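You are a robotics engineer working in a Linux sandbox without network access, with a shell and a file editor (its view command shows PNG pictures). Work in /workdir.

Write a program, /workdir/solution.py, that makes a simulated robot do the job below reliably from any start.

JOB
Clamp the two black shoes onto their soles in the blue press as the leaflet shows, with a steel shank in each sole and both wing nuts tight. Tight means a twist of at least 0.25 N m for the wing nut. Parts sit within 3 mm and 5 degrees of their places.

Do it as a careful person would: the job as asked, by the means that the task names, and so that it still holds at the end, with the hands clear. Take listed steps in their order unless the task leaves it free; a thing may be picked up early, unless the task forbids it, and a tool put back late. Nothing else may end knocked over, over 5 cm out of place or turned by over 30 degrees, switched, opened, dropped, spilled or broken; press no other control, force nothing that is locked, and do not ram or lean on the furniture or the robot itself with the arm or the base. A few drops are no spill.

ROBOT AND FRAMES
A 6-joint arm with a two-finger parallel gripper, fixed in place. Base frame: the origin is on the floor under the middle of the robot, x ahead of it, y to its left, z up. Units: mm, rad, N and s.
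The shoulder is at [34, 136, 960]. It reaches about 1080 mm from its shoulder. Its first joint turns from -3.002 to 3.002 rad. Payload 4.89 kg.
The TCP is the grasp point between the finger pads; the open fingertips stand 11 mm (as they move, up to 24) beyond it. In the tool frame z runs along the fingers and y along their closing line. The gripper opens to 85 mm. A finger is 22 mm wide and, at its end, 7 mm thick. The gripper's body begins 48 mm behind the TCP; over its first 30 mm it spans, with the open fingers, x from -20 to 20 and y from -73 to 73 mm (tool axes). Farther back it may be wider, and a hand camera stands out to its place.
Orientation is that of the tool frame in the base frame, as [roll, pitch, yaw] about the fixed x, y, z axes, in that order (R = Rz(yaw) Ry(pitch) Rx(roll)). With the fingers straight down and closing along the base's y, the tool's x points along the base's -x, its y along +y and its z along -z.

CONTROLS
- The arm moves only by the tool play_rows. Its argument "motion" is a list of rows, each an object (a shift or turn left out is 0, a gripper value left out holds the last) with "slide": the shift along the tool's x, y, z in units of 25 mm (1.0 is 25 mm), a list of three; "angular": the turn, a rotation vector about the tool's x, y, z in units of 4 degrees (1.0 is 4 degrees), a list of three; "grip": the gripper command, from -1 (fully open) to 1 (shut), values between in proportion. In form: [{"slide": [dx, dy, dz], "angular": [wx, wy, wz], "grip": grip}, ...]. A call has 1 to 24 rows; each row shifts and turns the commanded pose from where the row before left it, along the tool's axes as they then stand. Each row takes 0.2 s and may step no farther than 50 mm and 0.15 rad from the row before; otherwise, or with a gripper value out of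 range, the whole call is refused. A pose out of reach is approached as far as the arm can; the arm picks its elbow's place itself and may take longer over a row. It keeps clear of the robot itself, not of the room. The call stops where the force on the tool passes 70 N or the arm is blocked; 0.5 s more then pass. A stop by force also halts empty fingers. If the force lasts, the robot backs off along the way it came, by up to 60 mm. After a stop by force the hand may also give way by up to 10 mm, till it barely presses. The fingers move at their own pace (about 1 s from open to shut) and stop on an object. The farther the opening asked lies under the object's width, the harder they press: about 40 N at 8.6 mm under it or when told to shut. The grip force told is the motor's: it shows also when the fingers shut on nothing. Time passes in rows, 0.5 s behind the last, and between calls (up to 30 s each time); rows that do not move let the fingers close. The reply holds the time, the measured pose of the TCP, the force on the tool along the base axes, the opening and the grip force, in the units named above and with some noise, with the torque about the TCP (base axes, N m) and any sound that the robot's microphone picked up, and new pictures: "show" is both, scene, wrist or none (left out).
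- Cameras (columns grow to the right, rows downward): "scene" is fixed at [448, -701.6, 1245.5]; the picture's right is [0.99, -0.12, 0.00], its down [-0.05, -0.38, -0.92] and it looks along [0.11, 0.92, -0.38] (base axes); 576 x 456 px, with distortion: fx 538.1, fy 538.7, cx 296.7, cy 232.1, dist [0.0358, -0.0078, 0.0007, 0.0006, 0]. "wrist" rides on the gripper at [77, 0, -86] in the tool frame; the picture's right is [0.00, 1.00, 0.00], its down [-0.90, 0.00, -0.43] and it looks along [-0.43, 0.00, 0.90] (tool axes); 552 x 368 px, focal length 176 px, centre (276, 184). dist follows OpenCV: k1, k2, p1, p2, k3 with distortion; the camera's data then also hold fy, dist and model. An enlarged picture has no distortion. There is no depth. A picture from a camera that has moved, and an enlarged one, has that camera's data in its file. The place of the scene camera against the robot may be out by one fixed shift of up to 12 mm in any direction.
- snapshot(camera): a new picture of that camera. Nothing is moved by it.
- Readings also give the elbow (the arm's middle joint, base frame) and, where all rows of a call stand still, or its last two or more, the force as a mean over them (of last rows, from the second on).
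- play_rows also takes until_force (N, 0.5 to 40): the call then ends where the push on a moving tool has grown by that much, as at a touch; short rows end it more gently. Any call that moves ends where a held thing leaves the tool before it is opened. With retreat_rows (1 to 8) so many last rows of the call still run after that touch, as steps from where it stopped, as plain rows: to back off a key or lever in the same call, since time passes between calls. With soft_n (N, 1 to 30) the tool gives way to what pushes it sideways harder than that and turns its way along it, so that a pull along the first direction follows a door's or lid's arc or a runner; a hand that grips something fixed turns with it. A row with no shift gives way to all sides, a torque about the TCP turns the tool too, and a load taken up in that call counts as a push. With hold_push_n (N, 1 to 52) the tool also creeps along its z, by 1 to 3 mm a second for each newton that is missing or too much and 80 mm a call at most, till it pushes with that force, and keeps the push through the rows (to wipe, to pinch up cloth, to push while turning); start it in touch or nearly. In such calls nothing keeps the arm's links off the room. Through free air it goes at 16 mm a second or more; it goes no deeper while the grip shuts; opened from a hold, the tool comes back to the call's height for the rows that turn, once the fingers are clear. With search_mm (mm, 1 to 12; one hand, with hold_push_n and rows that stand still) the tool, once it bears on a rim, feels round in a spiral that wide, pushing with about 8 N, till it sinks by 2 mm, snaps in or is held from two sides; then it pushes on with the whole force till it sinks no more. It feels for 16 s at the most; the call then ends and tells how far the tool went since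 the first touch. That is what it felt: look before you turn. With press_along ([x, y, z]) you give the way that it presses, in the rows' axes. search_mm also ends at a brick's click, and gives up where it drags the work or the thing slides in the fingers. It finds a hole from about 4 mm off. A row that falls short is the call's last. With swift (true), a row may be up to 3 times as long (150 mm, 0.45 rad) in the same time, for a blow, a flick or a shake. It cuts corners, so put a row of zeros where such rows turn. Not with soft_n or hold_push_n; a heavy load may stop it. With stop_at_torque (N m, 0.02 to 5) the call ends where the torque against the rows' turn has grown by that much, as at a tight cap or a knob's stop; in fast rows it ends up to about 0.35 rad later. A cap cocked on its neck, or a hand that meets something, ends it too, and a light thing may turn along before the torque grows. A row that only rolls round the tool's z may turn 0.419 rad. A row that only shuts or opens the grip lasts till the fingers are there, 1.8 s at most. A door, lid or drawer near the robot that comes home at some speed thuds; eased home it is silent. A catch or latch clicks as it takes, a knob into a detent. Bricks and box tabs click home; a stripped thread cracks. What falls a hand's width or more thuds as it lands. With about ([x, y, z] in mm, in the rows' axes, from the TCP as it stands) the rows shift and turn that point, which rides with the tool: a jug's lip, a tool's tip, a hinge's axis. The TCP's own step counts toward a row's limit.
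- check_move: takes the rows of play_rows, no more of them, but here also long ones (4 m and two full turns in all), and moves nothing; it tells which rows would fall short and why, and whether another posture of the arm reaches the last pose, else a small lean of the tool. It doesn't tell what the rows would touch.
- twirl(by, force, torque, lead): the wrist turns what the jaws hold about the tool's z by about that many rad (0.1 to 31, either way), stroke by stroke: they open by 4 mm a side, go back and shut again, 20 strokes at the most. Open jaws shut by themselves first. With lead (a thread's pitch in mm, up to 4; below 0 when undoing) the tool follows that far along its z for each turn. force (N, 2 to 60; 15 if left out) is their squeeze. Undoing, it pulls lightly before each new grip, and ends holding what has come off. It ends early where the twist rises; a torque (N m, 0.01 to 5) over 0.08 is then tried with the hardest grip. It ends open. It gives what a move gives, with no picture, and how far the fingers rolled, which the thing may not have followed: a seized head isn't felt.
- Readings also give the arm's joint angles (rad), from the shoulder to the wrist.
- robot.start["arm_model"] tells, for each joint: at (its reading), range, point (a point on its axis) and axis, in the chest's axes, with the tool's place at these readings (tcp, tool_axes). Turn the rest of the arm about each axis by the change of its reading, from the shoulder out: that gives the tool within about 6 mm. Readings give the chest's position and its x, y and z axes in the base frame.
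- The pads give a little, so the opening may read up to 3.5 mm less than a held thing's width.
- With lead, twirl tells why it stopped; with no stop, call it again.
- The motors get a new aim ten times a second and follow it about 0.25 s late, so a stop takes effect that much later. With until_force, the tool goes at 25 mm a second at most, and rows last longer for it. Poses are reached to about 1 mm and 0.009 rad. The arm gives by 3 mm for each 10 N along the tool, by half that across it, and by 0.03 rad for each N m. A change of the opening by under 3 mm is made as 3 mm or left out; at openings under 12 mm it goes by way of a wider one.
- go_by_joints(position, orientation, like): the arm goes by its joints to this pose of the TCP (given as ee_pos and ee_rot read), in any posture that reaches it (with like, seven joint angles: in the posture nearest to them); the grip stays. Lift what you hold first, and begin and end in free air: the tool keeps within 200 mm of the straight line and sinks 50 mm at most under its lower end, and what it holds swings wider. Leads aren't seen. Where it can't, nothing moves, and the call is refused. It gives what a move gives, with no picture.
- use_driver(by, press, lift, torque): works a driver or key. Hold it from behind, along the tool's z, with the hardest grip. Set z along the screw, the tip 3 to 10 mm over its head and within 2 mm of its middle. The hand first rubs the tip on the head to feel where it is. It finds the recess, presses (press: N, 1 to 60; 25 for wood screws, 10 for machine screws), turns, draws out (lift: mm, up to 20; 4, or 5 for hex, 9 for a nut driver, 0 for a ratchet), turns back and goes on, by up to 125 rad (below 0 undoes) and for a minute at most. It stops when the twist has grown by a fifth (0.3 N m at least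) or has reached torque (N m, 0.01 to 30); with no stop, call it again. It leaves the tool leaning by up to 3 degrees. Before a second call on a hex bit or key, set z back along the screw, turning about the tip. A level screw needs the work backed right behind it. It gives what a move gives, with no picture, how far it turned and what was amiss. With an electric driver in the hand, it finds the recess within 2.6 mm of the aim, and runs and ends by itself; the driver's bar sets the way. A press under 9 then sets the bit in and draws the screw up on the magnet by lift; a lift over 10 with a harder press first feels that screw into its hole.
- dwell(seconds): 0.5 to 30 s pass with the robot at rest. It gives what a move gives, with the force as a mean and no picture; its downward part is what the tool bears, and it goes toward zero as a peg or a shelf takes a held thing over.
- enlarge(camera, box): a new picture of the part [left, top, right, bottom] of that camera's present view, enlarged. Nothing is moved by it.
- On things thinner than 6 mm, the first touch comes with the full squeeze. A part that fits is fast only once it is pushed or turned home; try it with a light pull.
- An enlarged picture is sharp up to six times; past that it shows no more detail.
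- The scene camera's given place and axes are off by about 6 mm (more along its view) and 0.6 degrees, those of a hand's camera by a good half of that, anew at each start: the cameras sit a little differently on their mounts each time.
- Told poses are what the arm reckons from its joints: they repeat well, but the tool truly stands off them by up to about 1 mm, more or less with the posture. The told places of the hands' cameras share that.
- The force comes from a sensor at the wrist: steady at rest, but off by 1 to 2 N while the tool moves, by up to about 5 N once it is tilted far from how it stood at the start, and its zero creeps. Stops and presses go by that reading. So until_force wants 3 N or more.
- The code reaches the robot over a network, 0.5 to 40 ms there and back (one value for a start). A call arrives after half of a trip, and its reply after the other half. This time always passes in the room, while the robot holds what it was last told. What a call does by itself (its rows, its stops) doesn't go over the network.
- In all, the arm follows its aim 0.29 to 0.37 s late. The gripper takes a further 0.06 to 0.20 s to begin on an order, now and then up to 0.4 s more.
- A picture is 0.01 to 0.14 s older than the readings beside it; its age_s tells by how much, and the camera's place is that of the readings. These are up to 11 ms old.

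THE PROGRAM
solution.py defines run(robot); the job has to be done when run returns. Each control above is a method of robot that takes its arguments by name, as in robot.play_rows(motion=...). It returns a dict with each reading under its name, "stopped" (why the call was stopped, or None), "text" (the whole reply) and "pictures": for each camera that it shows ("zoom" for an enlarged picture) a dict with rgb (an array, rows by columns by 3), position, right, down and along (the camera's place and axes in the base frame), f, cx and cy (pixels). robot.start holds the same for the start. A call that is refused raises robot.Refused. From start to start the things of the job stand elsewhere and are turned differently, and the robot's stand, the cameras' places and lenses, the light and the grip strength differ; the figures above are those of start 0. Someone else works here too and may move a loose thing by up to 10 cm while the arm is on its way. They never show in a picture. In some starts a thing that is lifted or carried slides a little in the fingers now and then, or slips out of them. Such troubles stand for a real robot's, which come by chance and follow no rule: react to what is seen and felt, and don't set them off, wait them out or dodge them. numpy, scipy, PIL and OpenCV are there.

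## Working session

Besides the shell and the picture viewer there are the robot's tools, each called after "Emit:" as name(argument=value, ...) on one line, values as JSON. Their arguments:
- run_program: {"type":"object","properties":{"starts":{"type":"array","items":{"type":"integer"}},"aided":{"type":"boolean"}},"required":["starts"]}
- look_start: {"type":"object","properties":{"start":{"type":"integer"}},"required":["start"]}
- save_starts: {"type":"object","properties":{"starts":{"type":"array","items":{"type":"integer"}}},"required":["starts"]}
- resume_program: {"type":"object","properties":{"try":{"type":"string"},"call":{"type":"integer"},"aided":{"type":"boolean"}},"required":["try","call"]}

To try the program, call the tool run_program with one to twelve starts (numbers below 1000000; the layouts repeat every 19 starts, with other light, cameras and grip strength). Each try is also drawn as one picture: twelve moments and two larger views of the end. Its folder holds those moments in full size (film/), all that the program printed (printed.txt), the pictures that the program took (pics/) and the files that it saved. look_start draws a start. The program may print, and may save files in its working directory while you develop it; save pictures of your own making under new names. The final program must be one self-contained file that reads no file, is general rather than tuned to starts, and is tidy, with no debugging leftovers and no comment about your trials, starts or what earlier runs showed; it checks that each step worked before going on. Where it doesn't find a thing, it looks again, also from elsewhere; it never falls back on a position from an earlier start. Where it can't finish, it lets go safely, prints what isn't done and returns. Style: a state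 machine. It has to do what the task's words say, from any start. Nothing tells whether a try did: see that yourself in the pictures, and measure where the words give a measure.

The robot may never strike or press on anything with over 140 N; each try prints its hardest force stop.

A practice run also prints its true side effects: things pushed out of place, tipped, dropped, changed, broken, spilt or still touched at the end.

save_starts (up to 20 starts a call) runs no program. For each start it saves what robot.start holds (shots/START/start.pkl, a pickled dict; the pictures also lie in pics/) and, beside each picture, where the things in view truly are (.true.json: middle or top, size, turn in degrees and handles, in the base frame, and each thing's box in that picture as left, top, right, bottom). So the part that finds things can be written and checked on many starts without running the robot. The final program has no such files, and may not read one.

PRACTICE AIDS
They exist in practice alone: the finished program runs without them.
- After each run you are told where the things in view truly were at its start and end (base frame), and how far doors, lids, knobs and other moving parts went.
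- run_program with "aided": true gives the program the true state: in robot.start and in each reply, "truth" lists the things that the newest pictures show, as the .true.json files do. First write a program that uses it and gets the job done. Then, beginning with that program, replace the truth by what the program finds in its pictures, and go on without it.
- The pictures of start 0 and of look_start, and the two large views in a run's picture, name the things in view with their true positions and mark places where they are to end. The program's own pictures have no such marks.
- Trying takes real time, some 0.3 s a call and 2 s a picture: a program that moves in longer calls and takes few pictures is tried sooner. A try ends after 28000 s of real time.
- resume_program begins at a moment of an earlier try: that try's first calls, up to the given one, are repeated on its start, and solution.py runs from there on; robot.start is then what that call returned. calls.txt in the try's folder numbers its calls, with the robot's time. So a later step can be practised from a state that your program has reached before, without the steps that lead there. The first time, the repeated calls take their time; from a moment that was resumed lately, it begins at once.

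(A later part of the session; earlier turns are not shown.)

View /workdir/runs/060_start421/film.png

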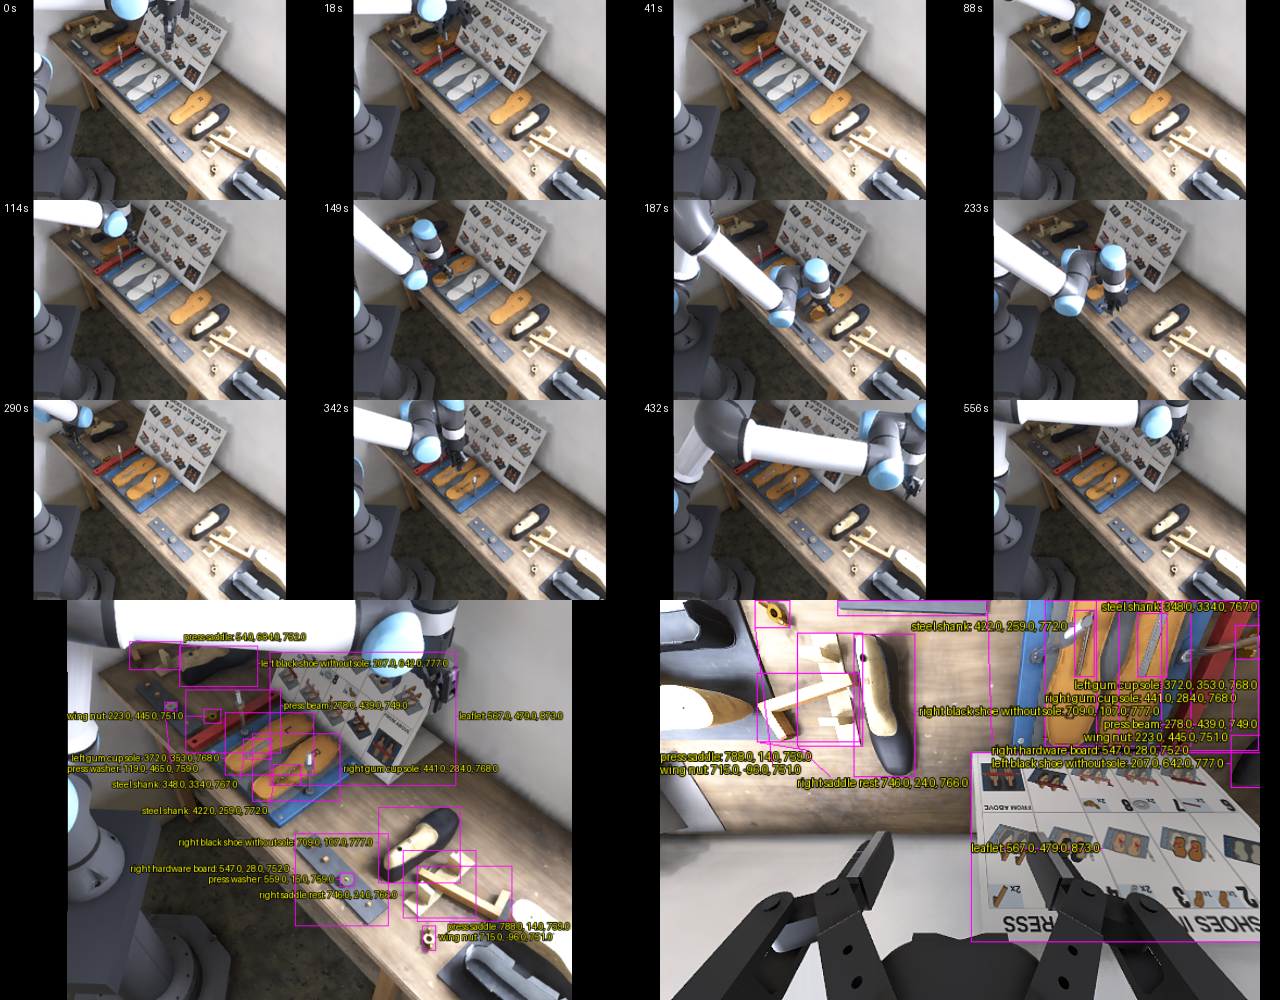

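```bash
cd /workdir; cat src/h_worker.py; cat tools/un.py
```

```text
# ---------------------------------------------------------------- handling

CLEAR_OF_WINGS = 58
# The twist in N m that is aimed at, and the least that is taken for tight.
TIGHT_TORQUE, LEAST_TORQUE = 0.5, 0.35


class Worker:
    """Looks at things, takes them, sets them down and turns the wing nuts."""

    def __init__(self, robot):
        self.robot, self.arm = robot, Arm(robot)
        self.planner = Planner(self.arm)
        self.things = self.planner.things
        self.lens = robot.start["pictures"]["wrist"]
        self.home = self.arm.pose
        self.mount = inv(self.home) @ told_pose(self.lens)
        self.white, self.toppled = (0.0, 0.0), []
        self.held = self.in_hand = self.grasp = self.taken_at = self.taken_width = None

    # ---- looking

    def picture(self, box):
        self.arm.rest()
        return self.robot.enlarge(camera="wrist", box=[int(edge) for edge in box])["pictures"]["zoom"]

    def look(self, box):
        picture = self.picture(box)
        fingers = fingers_shape(round(max(0, self.arm.opening - 3 * bool(self.held))))
        return View(picture, self.arm.pose @ self.mount, self.white, [(fingers, self.arm.pose)])

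    def look_at(self, shape, pose, margin=15.0):
        """A view that frames the shape at that pose."""
        size = np.array(self.lens["rgb"].shape[1::-1])
        points = apply(inv(self.arm.pose @ self.mount) @ pose, shape.points)
        scale = self.lens["f"] / np.maximum(points[:, 2:], 20)
        low = np.clip(((points[:, :2] - margin) * scale).min(axis=0) + size / 2, 0, size)
        high = np.clip(((points[:, :2] + margin) * scale).max(axis=0) + size / 2, 0, size)
        extent = size * max(0.25, *((high - low) / size))
        corner = np.clip((low + high - extent) / 2, 0, size - extent)
        return self.look([*corner, *(corner + extent)])

    def find_bench(self):
        """Finds the press, makes it the origin, and calibrates the hand's camera on it."""
        arm = self.arm
        arm.set_frame(shift(z=BENCH_HEIGHT))
        pictures = [self.robot.snapshot(camera=camera)["pictures"][camera] for camera in ("scene", "wrist")]
        views = [View(picture, inv(arm.frame) @ told_pose(picture)) for picture in pictures]
        press, score = best_fit(find_press(view, (-300, -700), (1100, 1100)) for view in views)
        if score < SEEN_AGAIN:
            raise Retry("the press is not in sight")
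        arm.set_frame(arm.frame @ flat(*press[:2, 3], 0, yaw_of(press)))
        self.move(shift(z=max(0, 320 - arm.aim[2, 3])) @ arm.aim, opening=FULL_OPENING)
        pictures, tools = [], []
        for pose in (hand(-10, 0, 300), hand(-10, 0, 300, -90), hand(-10, 0, 300, 90), hand(0, 0, 200)):
            self.move(hand(-10, 0, 300), pose)
            pictures.append(self.picture([110, 30, 442, 251]))
            tools.append(arm.pose)
        press, score = find_press(View(pictures[0], tools[0] @ self.mount), (-200, -200), (200, 200))
        if score < SEEN_AGAIN:
            raise Retry("the press is not where it seemed to be")
        mount, press, score = calibrate(pictures, tools, self.mount, press)
        if score < SEEN_AGAIN:
            raise Retry("the pictures of the press do not agree")
        self.mount = mount
        view = View(pictures[0], inv(press) @ tools[0] @ self.mount)
        footprints = [[[x, y, PAD_TOP] for y in (SOLE_Y, -SOLE_Y)] for x in np.linspace(-90, 30, 20)]
        self.white = np.median(tint_of(sample(view.levels, view.project(footprints))), axis=(0, 1))
        arm.set_frame(arm.frame @ press)

    def step_aside(self, count):
        """Moves the hand to another place beside the one it started at, to look from there."""
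        self.arm.set_frame(np.eye(4))
        self.move(turn(EZ, 8 * (count % 3 + 1) * (-1) ** count) @ self.home)

    def look_from(self, station):
        self.travel(self.planner.within_reach(station), FULL_OPENING)
        return self.look([96, 0, 456, 240])

    def survey(self, things, line, fallen):
        """Looks for the things all along the bench. Doubtful finds are noted for a closer look."""
        views = [self.look_from(hand(line, y, 275)) for y in range(-450, 451, 150)]
        for thing in things:
            others = self.planner.obstacles(thing)
            under_saddles = [flat(*at[:2, 3], 0, yaw_of(at)) for shape, at in others if shape is SADDLE.shape]
            thing.pose, score = thing.kind.search(views, others, fallen, under_saddles if thing.kind is REST else ())
            if score < max(SEEN, thing.kind.sure) or fallen:
                thing.lose(thing.pose)
            if thing.kind in STEEL and fallen:
                self.topple(thing, views)

    def look_for(self, thing):
        """Looks for a lost thing near its hint, first widely and then closely."""
        hint, thing.hint, others = thing.hint, None, self.planner.obstacles(thing)
        x, y = np.clip(hint[:2, 3], [-40, -400], [70, 390])
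        wide = [self.look_from(hand(x + ahead, y + aside, 260)) for ahead, aside in ((-20, -70), (-20, 70), (70, 0))]
        below = [shift(z=-fall) @ hint for fall in np.arange(0, hint[2, 3] + 10, 10)]
        pose, score = thing.kind.search(wide, others, True, below)
        if pose is not None:
            x, y = np.clip(pose[:2, 3] + [30, 0], [-60, -410], [130, 400])
            close = []
            for aside in (60, -60):
                self.travel(self.planner.within_reach(hand(x, y + aside, 200)))
                close.append(self.look_at(thing.shape, pose, 30))
            pose, score = thing.kind.search(close, others, True, [pose])
        thing.pose = pose if score > thing.kind.sure else None
        if thing.kind in STEEL and thing.pose is None:
            self.topple(thing, wide)

    def topple(self, thing, views):
        """If the lost steel part stands on its edge, pushes it over to a free side and notes where to look for it."""
        obstacles, (length, height, _) = self.planner.obstacles(), thing.shape.bounds[1]
        standing, score = find_standing(thing.kind, views, obstacles)
        if score < SEEN_BY_GLINT or sum(apart(standing, earlier)[0] < 15 for earlier in self.toppled) > 1:
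            return
        strokes = []
        for side, x in itertools.product((1, -1), np.unique(np.round((length - height) * np.array([-0.8, 0, 0.8])))):
            propped = clearance([(thing.shape, standing @ shift(y=-side * height))], obstacles, 1) < 0
            for yaw, pitch in itertools.product(range(0, 360, 45), (0, 20, -20, 40, -40)):
                ends = [Grasp(0, 0, 0, (x, side * y, height / 5), yaw, pitch) for y in (20, -4)]
                cost = sum(self.planner.hand_cost(standing @ end.pose, end, obstacles) for end in ends)
                strokes.append((cost + 30 * propped + abs(x) / 10, ends))
        cost, ends = min(strokes, key=lambda stroke: stroke[0])
        if cost < np.inf:
            start, end = (standing @ end.pose for end in ends)
            self.toppled.append(standing)
            thing.lose(standing)
            self.travel(start @ shift(z=-STAND_OFF), 0)
            self.arm.move(start, end, step=5, until_force=5)
            self.move(self.arm.aim @ shift(z=-STAND_OFF), step=10)

    def measure(self, thing, views, rough=False):
        others, pose = self.planner.obstacles(thing), thing.pose
        if rough and thing.kind is NUT and tilt_of(pose) < 45:
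            pose, _ = best_fit(NUT.fit(pose @ turn(EZ, yaw), views, others, 3) for yaw in range(-84, 90, 12))
        if rough:
            pose, _ = thing.kind.polish(pose, views, others)
        pose, score = thing.kind.settle(pose, views, others)
        if score < SEEN_AGAIN:
            thing.lose(thing.pose)
            raise Retry(f"the {thing.name} is not where it should be")
        thing.pose = pose

    def has_slid(self, just_taken=False):
        """Measures how the held thing sits in the fingers, and tells whether that has changed."""
        self.check_hold()
        thing = self.held
        view = self.look_at(thing.shape, self.arm.pose @ self.in_hand)
        self.check_hold()
        tool, others = self.arm.pose, self.planner.obstacles(thing)
        shape = thing.shape.narrowed(self.arm.opening / SOLE_WAIST) if thing.name == "sole" else thing.shape
        shape = shape.colourless if thing.kind in STEEL else shape
        before, pads = tool @ self.in_hand, tool @ shift(z=fingertip(self.arm.opening) - 6)

        def swung(pitches):
            return best_fit(align(shape, pads @ turn(EY, pitch) @ inv(pads) @ before, [view],
                                  np.r_[3, 0.7, 3, np.radians([0.3, 5, 1])], 5, others, pads) for pitch in pitches)

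        same, same_score = align(shape, before, [view], np.r_[0, 0.7, 0, np.radians([0, 0, 1])], 1.5, others, pads)
        slid, slid_score = swung((0, 5, -5))
        if slid_score < SEEN:
            slid, slid_score = swung(range(-60, 61, 5))
        marks = view.edges_of(shape, same, others)[0][:, 0]
        rays = [apply(pose, marks) - view.eye for pose in (same, slid)]
        seen_shift = np.linalg.norm(np.cross(unit(rays[0]), rays[1]), axis=1).max(initial=0)
        changed = seen_shift > 0.7 and slid_score > same_score + 0.08 + 0.004 * seen_shift
        if changed or just_taken:
            self.in_hand = inv(tool) @ (slid if changed else same)
        return changed

    def check_hold(self):
        arm, thing = self.arm, self.held
        if thing is None or arm.opening > 2.5 and abs(arm.opening - self.taken_width) < 6:
            return
        if arm.opening <= 2.5 or thing.kind is WASHER:
            self.held = None
            thing.lose(arm.pose @ self.in_hand)
            raise Dropped(f"the {thing.name} has slipped out of the fingers")
        self.taken_width = arm.opening
        self.in_hand = inv(arm.pose) @ shift(z=-25) @ arm.pose @ self.in_hand
        raise Retry(f"the {thing.name} has nearly slipped out of the fingers")

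    # ---- moving

    def travel(self, goal, opening=None, **options):
        """Goes to the goal by a clear way. The fingers narrow before it and widen after it."""
        arm = self.arm
        if opening is not None and opening < arm.opening - 3:
            arm.grip(opening)
        cargo = [(fingers_shape(round(arm.opening)), np.eye(4))]
        if self.held:
            cargo.append((self.held.shape, self.in_hand))
        way = self.planner.way(goal, cargo, self.planner.obstacles(self.held))
        self.move(*way, step=25 if self.held else 45, **options)
        if opening is not None and opening > arm.opening + 3:
            arm.grip(opening)

    def move(self, *poses, **options):
        stopped = self.arm.move(*poses, **options)
        if stopped:
            self.arm.rest()
            self.check_hold()
            raise Retry(f"the arm stopped: {stopped}")

    def hover(self, goal, points):
        """Comes down to the goal until the points, in the tool frame, truly stand over their places."""
        for allowed in np.linspace(0.2, 0.5, 8) * (1 + np.ptp(points, axis=0).max() / 400):
            self.move(nudged(goal, np.r_[1, 1, 4, [0.012] * 3]), goal, goal)
            if np.linalg.norm((apply(self.arm.pose, points) - apply(goal, points))[:, :2], axis=1).max() < allowed:
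                break

    def look_aside(self, thing):
        """A view of the thing from its side, which shows its height and how it leans."""
        across = 130 * unit(np.cross(thing.pose[:3, 0], EZ) if thing.shape.ball[1] > 30 else EY)
        x, y, z = min(thing.pose[:3, 3] + [across, -across], key=lambda spot: np.hypot(spot[0] + 99, spot[1]))
        station = hand(*np.clip([x + 40, y], [-100, -470], [100, 460]), max(z + 80, 130 if abs(y) > 230 else 185))
        self.travel(self.planner.within_reach(station), FULL_OPENING)
        return self.look_at(thing.shape, thing.pose, 25)

    def inspect(self, thing):
        """Measures a thing from above and from its side."""
        x, y, z = thing.pose[:3, 3]
        if np.linalg.norm(apply(inv(self.arm.aim), [x, y, z]) - 90 * EZ) > 95:
            station = hand(min(x, 120), np.clip(y, -470, 460), max(z + 80, 185))
            self.travel(self.planner.within_reach(station), FULL_OPENING)
        self.measure(thing, [self.look_at(thing.shape, thing.pose), self.look_aside(thing)], rough=True)

    def tell_ends(self, saddle):
        """Finds which end of an upright saddle has the leg, which does not show from above."""
        views, others = [self.look_aside(saddle)], self.planner.obstacles(saddle)
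        seen, _ = SADDLE.polish(saddle.pose, views, others, [turn(EZ, 180)])
        if seen[:3, 0] @ saddle.pose[:3, 0] < 0:
            saddle.pose = saddle.pose @ turn(EZ, 180)

    def take(self, thing, grasp):
        arm, planned = self.arm, thing.pose
        if thing.kind is SADDLE and tilt_of(planned) < 45 and planned[2, 3] < REST_TOP:
            self.tell_ends(thing)
        above = planned @ grasp.pose @ shift(z=-STAND_OFF)
        cramped = clearance([(fingers_shape(FULL_OPENING), above)], self.planner.obstacles(), 6) < 6
        self.travel(above, grasp.opening if cramped else FULL_OPENING)
        views = [self.look_at(thing.shape, planned)]
        self.measure(thing, views, rough=True)
        if thing.kind.offset(planned, thing.pose) > 5 or self.planner.crowds_arm(thing.pose @ grasp.pose):
            raise Retry(f"the {thing.name} lies otherwise than expected")
        arm.grip(grasp.opening)
        self.move(thing.pose @ grasp.pose @ shift(z=-25), step=5, until_force=10)
        views.append(self.look_at(thing.shape, thing.pose))
        self.measure(thing, views)
        goal = thing.pose @ grasp.pose
        if self.planner.crowds_arm(goal):
            raise Retry(f"the arm has no room at the {thing.name}")
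        arm.move(goal @ shift(z=-22), goal @ shift(z=grasp.dig), step=3, until_force=6)
        if (inv(goal) @ arm.pose)[2, 3] < -2.5:
            thing.lose(thing.pose)
            raise Retry(f"something is in the way to the {thing.name}")
        views.append(self.look_at(thing.shape, thing.pose))
        self.measure(thing, views)
        arm.grip(0)
        if not 0.75 * grasp.width - 1 < arm.opening < grasp.width + 5:
            arm.grip(grasp.opening)
            raise Retry(f"the fingers missed the {thing.name}")
        self.held, self.grasp, self.taken_at, self.taken_width = thing, grasp, arm.pose, arm.opening
        self.in_hand = inv(arm.pose) @ thing.pose
        self.in_hand = shift(y=-(self.in_hand @ grasp.pose @ shift(z=fingertip(grasp.width)))[1, 3]) @ self.in_hand
        self.move(shift(z=30) @ arm.aim, step=8)
        self.has_slid(just_taken=True)

    def set_down(self, target, goal):
        """Carries the held thing to the goal and lowers it home."""
        arm, thing = self.arm, self.held
        marks = thing.shape.bounds if target.marks is None else target.marks

        def tool_at(height):
            tool = shift(z=height) @ goal @ inv(self.in_hand)
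            if apart(tool, goal @ self.grasp.pose)[1] > 15:
                raise Retry(f"the {thing.name} has swung round in the fingers")
            return tool

        def height():
            return np.mean(apply(arm.pose @ self.in_hand, marks) - apply(goal, marks), axis=0)[2] - target.drop

        self.travel(tool_at(target.entry + 30))
        self.has_slid()
        for _ in range(5):
            self.move(tool_at(target.entry + 25), tool_at(target.entry + 7), step=5, until_force=10)
            self.hover(tool_at(target.entry + 3), apply(self.in_hand, marks))
            if self.has_slid():
                continue
            arm.move(shift(z=(target.drop or -3) - target.entry - 3) @ arm.aim, step=2, until_force=7)
            if height() > 2.5 and target.tight:
                arm.move(shift(z=-height() - 1) @ arm.aim, step=1, until_force=8)
            if height() > 2.5 and target.tight:
                arm.play([{}] * 4, arm.aim, hold_push_n=8, search_mm=4, press_along=arm.downward)
            if abs(arm.opening - self.taken_width) > 6:
                thing.lose(goal)
                self.let_go()
                raise Dropped(f"the {thing.name} has left the fingers at its place")
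            if height() < (2.5 if target.tight else 7):
                return
            self.move(shift(z=target.entry + 5 - height()) @ arm.aim, step=5)
        raise Retry(f"the {thing.name} does not go home")

    def lay_down(self, tool, **options):
        """Carries the held thing, however it may hang, to above that tool pose and lowers it until it touches."""
        hangs = max(0, -apply(tool @ self.in_hand, self.held.shape.points)[:, 2].min())
        self.travel(shift(z=25 + hangs) @ tool, **options)
        self.arm.move(shift(z=-1) @ tool, step=3, until_force=7)
        self.check_hold()

    def nudge(self, shank, home):
        """Wipes a shank's raised end off the edge of the recess with the shut fingers."""
        arm, end = self.arm, np.copysign(shank.shape.bounds[1, 0] + 11, shank.pose[2, 0])
        height = PAD_TOP + SOLE_FLOOR + fingertip(0)
        start = hand(*apply(shank.pose, [1.1 * end, 0, 0])[:2], height)
        self.travel(shift(z=20) @ start, 0)
        arm.move(shift(z=-2) @ start, step=2, until_force=4)
        arm.move(shift(*apply(home, [0.98 * end, 0, 0])[:2] - start[:2, 3]) @ arm.aim, step=1, until_force=8)
        self.move(shift(z=STAND_OFF) @ arm.aim, step=20)

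    def drag(self, thing):
        """Draws a thing that cannot be taken as it lies into the open, with the shut fingers pressed on it."""
        self.inspect(thing)
        arm, stroke = self.arm, self.planner.dragging(thing)
        if stroke is None:
            thing.lose(thing.pose)
            raise Retry(f"the {thing.name} cannot be taken as it lies")
        touch, way = stroke
        self.travel(touch @ shift(z=-STAND_OFF), 0)
        self.move(touch @ shift(z=-10), step=5, until_force=6)
        thing.lose(shift(*way) @ thing.pose)
        arm.move(touch @ shift(z=5), step=2, until_force=4)
        arm.move(arm.aim, arm.aim, shift(*way) @ arm.aim, step=7, hold_push_n=6, press_along=arm.downward)
        self.move(arm.aim @ shift(z=-STAND_OFF), step=10)

    def free_hand(self):
        """Puts back or lets go what the hand holds, and draws the hand clear."""
        arm = self.arm
        arm.rest()
        self.check_hold()
        if self.held:
            self.put_back()
            return
        if arm.reading["finger_force"] > 5 and arm.opening > 2.5:
            arm.grip(arm.opening + 10)
        if clearance([(fingers_shape(round(arm.opening)), arm.aim)], self.planner.obstacles(), 20) < 20:
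            arm.move(arm.aim @ shift(z=-30), step=8)
        arm.move(shift(z=max(0, 200 - arm.aim[2, 3])) @ arm.aim, step=20)

    def put_back(self):
        """Lowers the held thing where it was taken or, failing that, where the hand is, and lets it go."""
        arm, thing = self.arm, self.held
        try:
            self.lay_down(self.taken_at, until_force=15)
        except Dropped:
            raise
        except Retry:
            arm.move(shift(z=25 - arm.aim[2, 3]) @ arm.aim, step=4, until_force=7)
        thing.lose(arm.pose @ inv(self.taken_at) @ thing.pose)
        self.let_go()

    def let_go(self, opening=0):
        """Opens the fingers and draws them back. A sole that clings to one is pressed down and let go anew."""
        arm, thing, tool = self.arm, self.held, self.arm.aim
        opening = max(opening, self.grasp.opening, arm.opening + 5)
        for last_try in (False, False, True):
            for width in np.arange(opening, self.grasp.width + 3, -11)[::-1]:
                arm.grip(width)
            self.held = None
            self.move(tool @ shift(z=-25), step=8)
            self.move(tool @ shift(z=-STAND_OFF), step=20)
            if last_try or thing.name != "sole" or not self.came_along(thing, tool):
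                return
            arm.move(tool @ shift(z=5), step=4, until_force=7)
            arm.grip(0)

    def came_along(self, thing, left_at):
        """Whether the thing shows at one of the fingers rather than where the hand left it."""
        tool, play = self.arm.pose, (self.arm.opening - self.taken_width) / 2
        views, others = [self.look_at(thing.shape, tool @ self.in_hand)], self.planner.obstacles(thing)
        stayed, *came = (thing.kind.polish(carrier @ self.in_hand, views, others, wobble=4)[1]
                         for carrier in (left_at, tool @ shift(y=play), tool @ shift(y=-play)))
        return max(came) > max(stayed, SEEN_AGAIN)

    # ---- wing nuts

    def twist(self, seat, degrees, step, **options):
        """Turns the hand clockwise down the stud's thread. Returns why it stopped early, or None."""
        arm = self.arm
        angles = np.linspace(0, degrees, int(np.ceil(degrees / step)) + 1)[1:25]
        poses = [seat @ flat(0, 0, -THREAD_PITCH * angle / 360, -angle) @ inv(seat) @ arm.aim for angle in angles]
        return arm.play(rows_through(arm.aim, poses), poses[-1], **options)

    def stroke(self, nut, seat, **options):
        """Turns the gripped nut on as far as the wrist goes. Returns whether it met resistance."""
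        before = heading_of(self.arm.pose)
        stopped = self.twist(seat, before + 90, 8, stop_at_torque=0.22, **options)
        turned = (before - heading_of(self.arm.pose) + 45) % 360 - 45
        nut.pose = flat(*seat[:2, 3], nut.pose[2, 3] - THREAD_PITCH * turned / 360, yaw_of(nut.pose) - turned)
        return bool(stopped) and "torque" in stopped

    def start_thread(self, nut, seat):
        """Gives the held nut its first turn on the stud's tip, under a light push."""
        nut.pose, self.held = self.arm.pose @ self.in_hand, None
        self.stroke(nut, seat, hold_push_n=5)

    def grip_nut(self, nut, seat):
        """Takes a nut on its stud by the hub, with the wrist wound back as far as the wings allow."""
        arm, height = self.arm, max(nut.pose[2, 3], seat[2, 3]) + 2.5 + fingertip(HUB_WIDTH)
        tool = hand(*seat[:2, 3], height, 20 + wrap(yaw_of(nut.pose) - HUB_FLAT - 20, 180))
        if apart(arm.aim, tool)[0] > 10:
            self.travel(shift(z=40) @ tool, CLEAR_OF_WINGS)
            self.move(tool, step=5, until_force=8)
        else:
            arm.grip(CLEAR_OF_WINGS)
            middle = (heading_of(arm.aim) + heading_of(tool)) / 2
            self.move(hand(*tool[:3, 3], middle), tool)
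        arm.rest()
        zero = arm.torque[2]
        arm.grip(0)
        if not 16 < arm.opening < 28:
            raise Retry("the fingers missed the wing nut")
        return zero

    def run_down(self, nut, seat):
        """Turns the nut down its stud until it bears."""
        for options in [{"hold_push_n": 5}] + [{}] * 18:
            self.grip_nut(nut, seat)
            if self.stroke(nut, seat, **options):
                break
        self.leave_nut(nut)
        if nut.pose[2, 3] > seat[2, 3] + 3:
            raise Retry("the wing nut stands too high")

    def tighten(self, nut, seat):
        """Turns the nut on in small steps. Returns the steady twist that it bore."""
        arm, borne = self.arm, 0.0
        zero = self.grip_nut(nut, seat)
        for _ in range(50):
            self.twist(seat, 3, 3)
            arm.rest()
            borne = arm.torque[2] - zero
            if borne > TIGHT_TORQUE:
                break
        self.leave_nut(nut)
        return borne

    def leave_nut(self, nut):
        """Lets go of a nut on its stud and sees how it stands."""
        self.arm.grip(CLEAR_OF_WINGS)
        self.move(shift(z=40) @ self.arm.aim, step=15)
        self.measure(nut, [self.look_at(nut.shape, nut.pose)], rough=True)
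# unaided try -> views in the bench frame: views,F,mount,white = unaided(run,start)
exec(open('/workdir/tools/dev.py').read())
def unaided(run,start,idx):
    d=f'runs/{run}_start{start}/pics/';D=pickle.load(open('survey.pkl','rb'));F=D[start%19]['frame']
    fs=sorted(glob.glob(d+'*zoom.json'));ld=lambda f:dict(json.load(open(f)),rgb=np.array(Image.open(f[:-4]+'png').convert('RGB')))
    P=[ld(f) for f in fs[:4]];told=[inv(F)@told_pose(p) for p in P]
    class R: pass
    R.start=S=pickle.load(open(f'shots/{start}/start.pkl','rb'));m0=Job(R).worker.mount
    tools=[t@inv(m0) for t in told];press,s0=find_press(View(P[0],told[0]),(-200,-200),(200,200));mount,press,s=calibrate(P,tools,m0,press)
    view=View(P[0],inv(press)@tools[0]@mount);fp=[[[x,y,PAD_TOP] for y in(50,-50)] for x in np.linspace(-90,30,20)]
    white=np.median(tint_of(sample(view.levels,view.project(fp))),axis=(0,1));F=F@press;V={}
    for i in idx:
        p=ld(fs[i]);tool=inv(F)@told_pose(p)@inv(m0);V[i]=View(p,tool@mount,white,[(fingers_shape(85),tool)])
    return V,F,mount,white,S
```

```bash
cd /workdir; ls runs/060_start421/pics | grep png | tr '\n' ' '; grep -n enlarge runs/060_start421/calls.txt | awk '{print NR-1, $0}' | sed -n '30,75p' | tr '\n' ';'; cat src/f_bench.py
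```

```text
000_scene.png 000_wrist.png 001_scene.png 002_wrist.png 007_zoom.png 011_zoom.png 015_zoom.png 019_zoom.png 023_zoom.png 026_zoom.png 030_zoom.png 033_zoom.png 037_zoom.png 040_zoom.png 044_zoom.png 048_zoom.png 053_zoom.png 057_zoom.png 061_zoom.png 070_zoom.png 075_zoom.png 079_zoom.png 083_zoom.png 087_zoom.png 091_zoom.png 095_zoom.png 103_zoom.png 110_zoom.png 112_zoom.png 117_zoom.png 120_zoom.png 125_zoom.png 128_zoom.png 133_zoom.png 136_zoom.png 144_zoom.png 150_zoom.png 156_zoom.png 158_zoom.png 163_zoom.png 166_zoom.png 171_zoom.png 174_zoom.png 178_zoom.png 182_zoom.png 189_zoom.png 195_zoom.png 199_zoom.png 203_zoom.png 207_zoom.png 210_zoom.png 215_zoom.png 219_zoom.png 224_zoom.png 231_zoom.png 235_zoom.png 238_zoom.png 243_zoom.png 246_zoom.png 254_zoom.png 258_zoom.png 263_zoom.png 266_zoom.png 269_zoom.png 273_zoom.png 276_zoom.png 279_zoom.png 282_zoom.png 285_zoom.png 289_zoom.png 292_zoom.png 295_zoom.png 298_zoom.png 302_zoom.png 305_zoom.png 308_zoom.png 311_zoom.png 314_zoom.png 318_zoom.png 321_zoom.png 324_zoom.png 327_zoom.png 330_zoom.png 333_zoom.png 336_zoom.png 340_zoom.png 343_zoom.png 346_zoom.png 349_zoom.png 352_zoom.png 356_zoom.png 359_zoom.png 362_zoom.png 365_zoom.png 368_zoom.png 371_zoom.png 374_zoom.png 378_zoom.png 381_zoom.png 384_zoom.png 387_zoom.png 390_zoom.png 29 111:111 186.6 s enlarge;30 114:114 193.4 s enlarge;31 121:121 201.4 s enlarge;32 126:126 207.7 s enlarge;33 132:132 215.9 s enlarge;34 134:134 218.3 s enlarge;35 138:138 223.7 s enlarge;36 141:141 230.6 s enlarge;37 145:145 236.5 s enlarge;38 148:148 240.7 s enlarge;39 152:152 245.1 s enlarge;40 155:155 251.6 s enlarge;41 161:161 258.2 s enlarge;42 167:167 264.5 s enlarge;43 171:171 269.7 s enlarge;44 174:174 276.6 s enlarge;45 178:178 282.7 s enlarge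;46 181:181 286.9 s enlarge;47 185:185 291.3 s enlarge;48 189:189 299.6 s enlarge;49 194:194 305.1 s enlarge;50 200:200 311.5 s enlarge;51 204:204 316.9 s enlarge;52 207:207 321.8 s enlarge;53 211:211 327.9 s enlarge;54 214:214 332.0 s enlarge;55 221:221 341.8 s enlarge;56 225:225 346.9 s enlarge;57 230:230 352.6 s enlarge;58 233:233 355.7 s enlarge;59 236:236 358.6 s enlarge;60 239:239 367.0 s enlarge;61 242:242 369.9 s enlarge;62 245:245 377.8 s enlarge;63 248:248 380.9 s enlarge;64 251:251 384.1 s enlarge;65 254:254 387.2 s enlarge;66 257:257 390.4 s enlarge;67 260:260 393.5 s enlarge;68 263:263 396.6 s enlarge;69 266:266 409.5 s enlarge;70 269:269 412.7 s enlarge;71 272:272 415.6 s enlarge;72 275:275 422.6 s enlarge;73 278:278 425.6 s enlarge;74 281:281 432.9 s enlarge;

# ---------------------------------------------------------------- what lies on the bench

# The scores from which a thing counts as found: in a survey, where it is expected, and by a glint alone.
SEEN, SEEN_AGAIN, SEEN_BY_GLINT = 0.5, 0.38, 0.62


def best_fit(fits):
    return max(fits, key=lambda fit: fit[1], default=(None, 0.0))


def tumbled(core, step):
    """Ways to turn a bar end for end, and to roll it in such steps about the x axis through the core."""
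    return [shift(*core) @ turn(EZ, yaw) @ turn(EX, roll) @ shift(*-core)
            for yaw in (0, 180) for roll in range(0, 360, step)][1:]


def grounded(shape, pose):
    """The pose raised or lowered until the shape touches the bench top."""
    return shift(z=-apply(pose, shape.points)[:, 2].min()) @ pose


class Kind:
    """A kind of loose thing, the postures in which it lies ready, the rolls, skews and leans with which it may
    land, and the perches on which it may get caught. Upright on the bench top, it stands at the slope.

    It looks the same after a turn by period about its z, and much the same after the flips or, if it has fallen,
    the tumbles; cell is the size of its details, and wobble how many degrees it may lean out of a posture.
    In a close search, other things' edges score less than sure for it."""

    def __init__(self, name, shape, postures=(np.eye(4),), period=360, cell=4.0, wobble=1.0, side=0,
                 flips=(), tumbles=(), rolls=(0,), skews=(), slope=0.0, leans=(), perches=(), sure=0.44):
        self.name, self.shape, self.side, self.sure = name, shape, side, sure
        self.flips, self.tumbles = flips, tumbles or flips
        self.postures, self.perches, self.period, self.cell, self.wobble = postures, perches, period, cell, wobble
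        self.landings = [grounded(shape, turn(EX, roll) if roll else turn(EY, slope)) for roll in rolls]
        self.landings += [grounded(shape, skew) for skew in skews]
        self.leanings = [grounded(shape, turn(EY, lean)) for lean in leans]

    def mirrors(self, pose):
        """Whether the thing is a slanting washer, which shows the colours around it instead of its own."""
        return self is WASHER and abs(pose[2, 2]) < 0.95

    def fit(self, pose, views, others, reach, wobble=0.3):
        """The pose refined in the nearest views, and a score for its edges and colours."""
        shape, trust = LYING_NUT if self is NUT and tilt_of(pose) > 60 else self.shape, 1.0
        views = [view for view in views if view.shows(apply(pose, shape.skin)).mean() > 0.3]
        if self.mirrors(pose):
            views = [view for view in views if abs(unit(view.eye - pose[:3, 3]) @ pose[:3, 2]) > 0.35
                     and view.shows(apply(pose, shape.skin), others).mean() > 0.7]
            shape, trust = shape.colourless, 0.75 if len(views) > 1 else 0.62
        views = sorted(views, key=lambda view: np.linalg.norm(view.eye - pose[:3, 3]))[:3]
        yaw = np.degrees(reach / shape.ball[1]) if self.period or tilt_of(pose) > 20 else 0
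        pose, score = align(shape, pose, views, spread_of(reach, reach, wobble, yaw), reach, others)
        sunk = -apply(pose, shape.points)[:, 2].min()
        if sunk > 1.5:
            pose, raised = align(shape, shift(z=sunk) @ pose, views, spread_of(reach, 0, 0, yaw), reach, others)
            score = max(raised, score - 0.01 * sunk)
        matches = [view.colour_match(shape, pose, others) for view in views]
        in_sight = max(map(len, matches), default=0) / len(shape.skin)
        if in_sight == 0:
            return pose, 0.0
        trust *= min(1.0, 0.4 + 1.2 * in_sight) * min(1.0, 0.55 + 0.5 * np.concatenate(matches).mean())
        return pose, score * trust

    def settle(self, pose, views, others):
        """Refines a pose that is nearly right; it stays level unless it is seen to lean."""
        leaning, leaning_score = self.fit(pose, views, others, 2, max(1.5, self.wobble / 2))
        up = leaning[:3, :3] @ self.resting(leaning, self.postures)[2, :3]
        if up[2] > np.cos(np.radians(1 + self.wobble)):
            level, score = self.fit(nudged(leaning, np.r_[0, 0, 0, np.cross(up, EZ)]), views, others, 1.5, 0)
            if score > leaning_score - 0.03:
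                return level, score
        return leaning, leaning_score

    def polish(self, pose, views, others, flips=(), wobble=0.0):
        """The best fit from several places and leans around a pose."""
        wobble, length = max(wobble, self.wobble), self.shape.ball[1]
        starts = [shift(z=z) @ pose for z in (0, -5, 5)] + [pose @ shift(x) for x in (-10, 10) if length > 30]
        pose, score = best_fit(self.fit(start, views, others, 4) for start in starts)
        pose, score = best_fit([(pose, score), *(self.fit(pose @ flip, views, others, 4) for flip in flips)])
        leans = [0 * EX, *(sign * pose[:3, axis] for sign in (1, -1) for axis in range(3) if abs(pose[2, axis]) < 0.7)]
        leaning, leaning_score = best_fit(
            self.fit(nudged(pose, np.r_[0, 0, 0, np.radians(1.3 * wobble) * lean]), views, others, 3, wobble)
            for lean in (leans if wobble > 3 else leans[:1]))
        return (leaning, leaning_score) if leaning_score > score + 0.012 else (pose, score)

    def search(self, views, others, fallen=False, guesses=()):
        """The likeliest pose anywhere in the views, and its score."""
        def promise(hit):
            matches = np.concatenate([view.colour_match(self.shape, hit[1]) for view in views])
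            return hit[0] * (0.8 if self.mirrors(hit[1]) else 0.4 + 0.6 * matches.sum() / max(len(matches), 1))

        def taken(pose):
            skin = apply(pose, self.shape.skin)
            depths = {ROOM: 1, **{kind.shape: 5 for kind in ON_BENCH if kind.name == self.name}}
            return any(np.mean(shape.distance(apply(inv(at), skin)) < depths.get(shape, -4)) > 0.25
                       for shape, at in others)

        def possible(pose):
            bearers = [other for other in others if other[0] is not ROOM]
            borne = apply(pose, self.shape.points)[:, 2].min() < 25 or clearance([(self.shape, pose)], bearers, 9) < 9
            return borne and not taken(pose) and (self is not SHANK or abs(pose[2, 2]) > 0.6)

        tried, most = [], (100 if self is WASHER else 30) if fallen else 10
        for _, pose in sorted((hit for view in views for hit in view.hits(self, fallen)), key=promise, reverse=True):
            if len(tried) < most and not any(self.offset(pose, other) < 4 for other in tried) and possible(pose):
                tried.append(pose)
        fits = [self.fit(pose, views, others, 6) for pose in [*tried, *guesses, *self.perches * fallen]]
        fits = sorted((fit for fit in fits if possible(fit[0])), key=lambda fit: -fit[1])
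        fits = [self.polish(pose, views, others, self.tumbles if fallen else self.flips, 10 * fallen)
                for pose, score in fits[:4 if fallen else 2] if score > 0.25]
        return best_fit(fit for fit in fits if possible(fit[0]))

    def resting(self, pose, postures=()):
        """Of these postures and those in which the thing lies on the bench top, the nearest to the pose."""
        return max([*postures, *self.landings], key=lambda posture: pose[2, :3] @ posture[2, :3])

    def twins(self, pose):
        """The poses in which the thing looks the same as in this one."""
        return [pose @ turn(EZ, yaw) for yaw in range(0, 360, self.period or 30)]

    def offset(self, a, b):
        return np.linalg.norm(apply(a, self.shape.skin) - apply(b, self.shape.skin), axis=1).mean()


BEAM = Kind("beam", beam_shape(), [shift(z=9)], 180, rolls=(0, 90),
            tumbles=[turn(EX, roll) for roll in range(30, 180, 30)])
SHOES = {side: Kind("shoe", shoe_shape(side), side=side, rolls=(0, 118, -110)) for side in (1, -1)}
SOLES = {side: Kind("sole", sole_shape(side), side=side) for side in (1, -1)}
BOARD = Kind("board", board_shape(), flips=[turn(EZ, 180)])
REST = Kind("rest", rest_shape(), cell=2.5, flips=[turn(EZ, 180), flat(12, 0, 0, 180)])
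SHANK = Kind("shank", shank_shape(), [shift(z=2), shift(z=18)], 180, 2.5, leans=(-18, 18), sure=0.78)
WASHER = Kind("washer", washer_shape(), [shift(z=2), shift(z=18)], 0, 2.0, 3.0, leans=(-30, 30, -55, 55), sure=0.5,
              perches=[flat(STUD_X, side * STUD_Y, STUD_TOP - 3, yaw) @ shift(3) @ turn(EY, lean)
                       for side, yaw, lean in itertools.product((1, -1), range(0, 360, 30), (40, 70))])
NUT = Kind("wing nut", nut_shape(), [shift(z=2)], 180, 1.5, 6.0, rolls=(0, 90, -90, 127, -127),
           skews=[turn(EX, roll) @ turn(EZ, twist) for roll in (90, -90) for twist in (20, -20)])
# On its side, a wing nut mirrors the bench top.
LYING_NUT = copy.copy(NUT.shape).painted(NUT.shape.skin, BRASS, DARK_BRASS)
SADDLE = Kind("saddle", saddle_shape(),
              [shift(z=13) @ turn(EX, 90), shift(z=13) @ turn(EX, -90), shift(z=37),
               shift(z=18) @ turn(EY, -10.7), shift(z=31) @ turn(EX, 180)],
              360, 2.5, 6.0, rolls=(0, 90, -90, 180), slope=-10.7, sure=0.58,
              flips=tumbled(SADDLE_BAR, 180), tumbles=tumbled(SADDLE_BAR, 30))
STEEL = (SHANK, WASHER)
# The upper rim of a steel part that stands on its edge, and by how much it outshines what lies beside it.
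RIMS = {WASHER: (circle(14)[2:10], 0.4), SHANK: (np.linspace([-34, 6.4], [34, 6.4], 16), 0.15)}
ON_BENCH = [BEAM, *SHOES.values(), *SOLES.values(), BOARD, BOARD, SHANK, SHANK, WASHER, WASHER,
            NUT, NUT, SADDLE, SADDLE, REST, REST]


def find_standing(kind, views, others):
    """A level pose whose x and z span a washer or shank that stands on its edge, and a score.

    The faces of such a part mirror the ground, so it shows only by its bright rim."""
    length, height = kind.shape.bounds[1, :2]
    outline, contrast = RIMS[kind]
    rim = apply(UPRIGHT, np.c_[outline, np.zeros(len(outline))])
    rise = round(rim[:, 2].mean())

    def shine(pose, hiders=()):
        points, contrasts = apply(pose, rim), []
        for view in views:
            on, *beside = (sample(view.levels, view.project(points + y * pose[:3, 1])) for y in (0, -4.5, 4.5))
            contrasts.extend((on - np.maximum(*beside)).min(axis=1)[view.shows(points, hiders)])
        return np.clip(np.divide(contrasts, contrast), 0, 1).sum() / max(len(contrasts), 2.5 * len(rim))

    spots = [spot - rise * EZ for view in views for ground in (0, 8, 17)
             for spot in view.on_level(view.glints(0.7 * length, 2.6 * length), ground + 2 * rise)]
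    spots = [spot for spot in spots if spot[0] > BENCH_FRONT + 12
             and all(shape.distance(apply(inv(at), [spot]))[0] > height / 2 for shape, at in others)]
    poses = [max((flat(*spot, yaw) for yaw in np.arange(0, 180, 140 / length)), key=shine) for spot in spots]
    poses = [max((pose @ shift(x) for x in np.linspace(-1, 1, 9) * (length - height) / 2), key=shine) for pose in poses]
    return best_fit((pose, shine(pose, others)) for pose in poses)
```

Emit:
save_starts(starts=[421])

```text
shots/421: start.pkl, pics/000_scene.true.json, pics/000_wrist.true.json
```

```bash
cd /workdir; python3 - <<'E'
import glob
from PIL import Image,ImageDraw
fs=sorted(glob.glob('runs/060_start421/pics/*zoom.png'))
idx=list(range(43,63))
W,H=368,245
im=Image.new('RGB',(W*4,H*5))
for k,i in enumerate(idx):
    t=Image.open(fs[i]).convert('RGB').resize((W,H));ImageDraw.Draw(t).text((3,3),str(i),fill=(255,255,0));im.paste(t,(k%4*W,k//4*H))
im.save('v/m421.png')
E
grep -n "SHANK" -B1 -A3 src/g_plan.py; grep -n "def shank_shape" -A14 src/d_parts.py; grep -n "RECESS" src/*.py
```

```text
45-            grasps.append(Grasp(MAKESHIFT + 20, LAST_HOLE[2], 5, tip, yaw, pitch, posture))
46:    elif kind is SHANK:
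47-        for x, yaw, spare in itertools.product((-25, -29, -19, -14, -10), ends, (6, 3, 1)):
48-            cost = abs(x + 25) / 10 + 10 * (6 - spare)
49-            grasps.append(Grasp(cost, 12.6, spare, (x, 0, 1), posture=turn(EZ, yaw), dig=2.7))
104:def shank_shape():
105-    corner = np.array([[38.3, 2.3], [37.1, 5.2], [34.2, 6.38]])
106-    half = np.r_[corner, (corner * [-1, 1])[::-1]]
107-    outline = np.r_[half, -half]
108-    shape = Shape(2).ring(outline, 2.2).ring(outline, 0, -EZ, wall=0).fill(outline, 0, 2.2)
109-    return shape.painted(np.linspace([-34, -3, 2], [34, 3, 2], 20), GREY)
110-
111-
112-def saddle_shape():
113-    shape = Shape(3).box(-83.8, 83.8, -11.9, 11.9, SADDLE_BAR_Z, 31)
114-    shape.prism(np.array([[67.7, -28], [83.8, -30.8], [83.8, SADDLE_BAR_Z], [67.7, SADDLE_BAR_Z]]),
115-                -11.9, 11.9, UPRIGHT)
116-    shape.prism(circle(3.5, SADDLE_PIN_X, 0, 8), -1, SADDLE_BAR_Z)
117-    skin = np.r_[np.linspace([-78, 0, 23], [76, 0, 23], 16), np.linspace([76, 0, 10], [76, 0, -22], 8)]
118-    return shape.painted(skin, DARK_WOOD)
src/d_parts.py:10:RECESS = np.array([-30.4, 3.4, 3.0])
src/d_parts.py:78:    shape.ring(sided(rectangle(-38.9, 38.9, -7.2, 7.2) + RECESS[:2], side), SOLE_FLOOR + 0.5, wall=0)
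src/i_job.py:225:                return Target(kind.twins(sole @ shift(*RECESS * [1, side, 1])), 2, drop=5)
```

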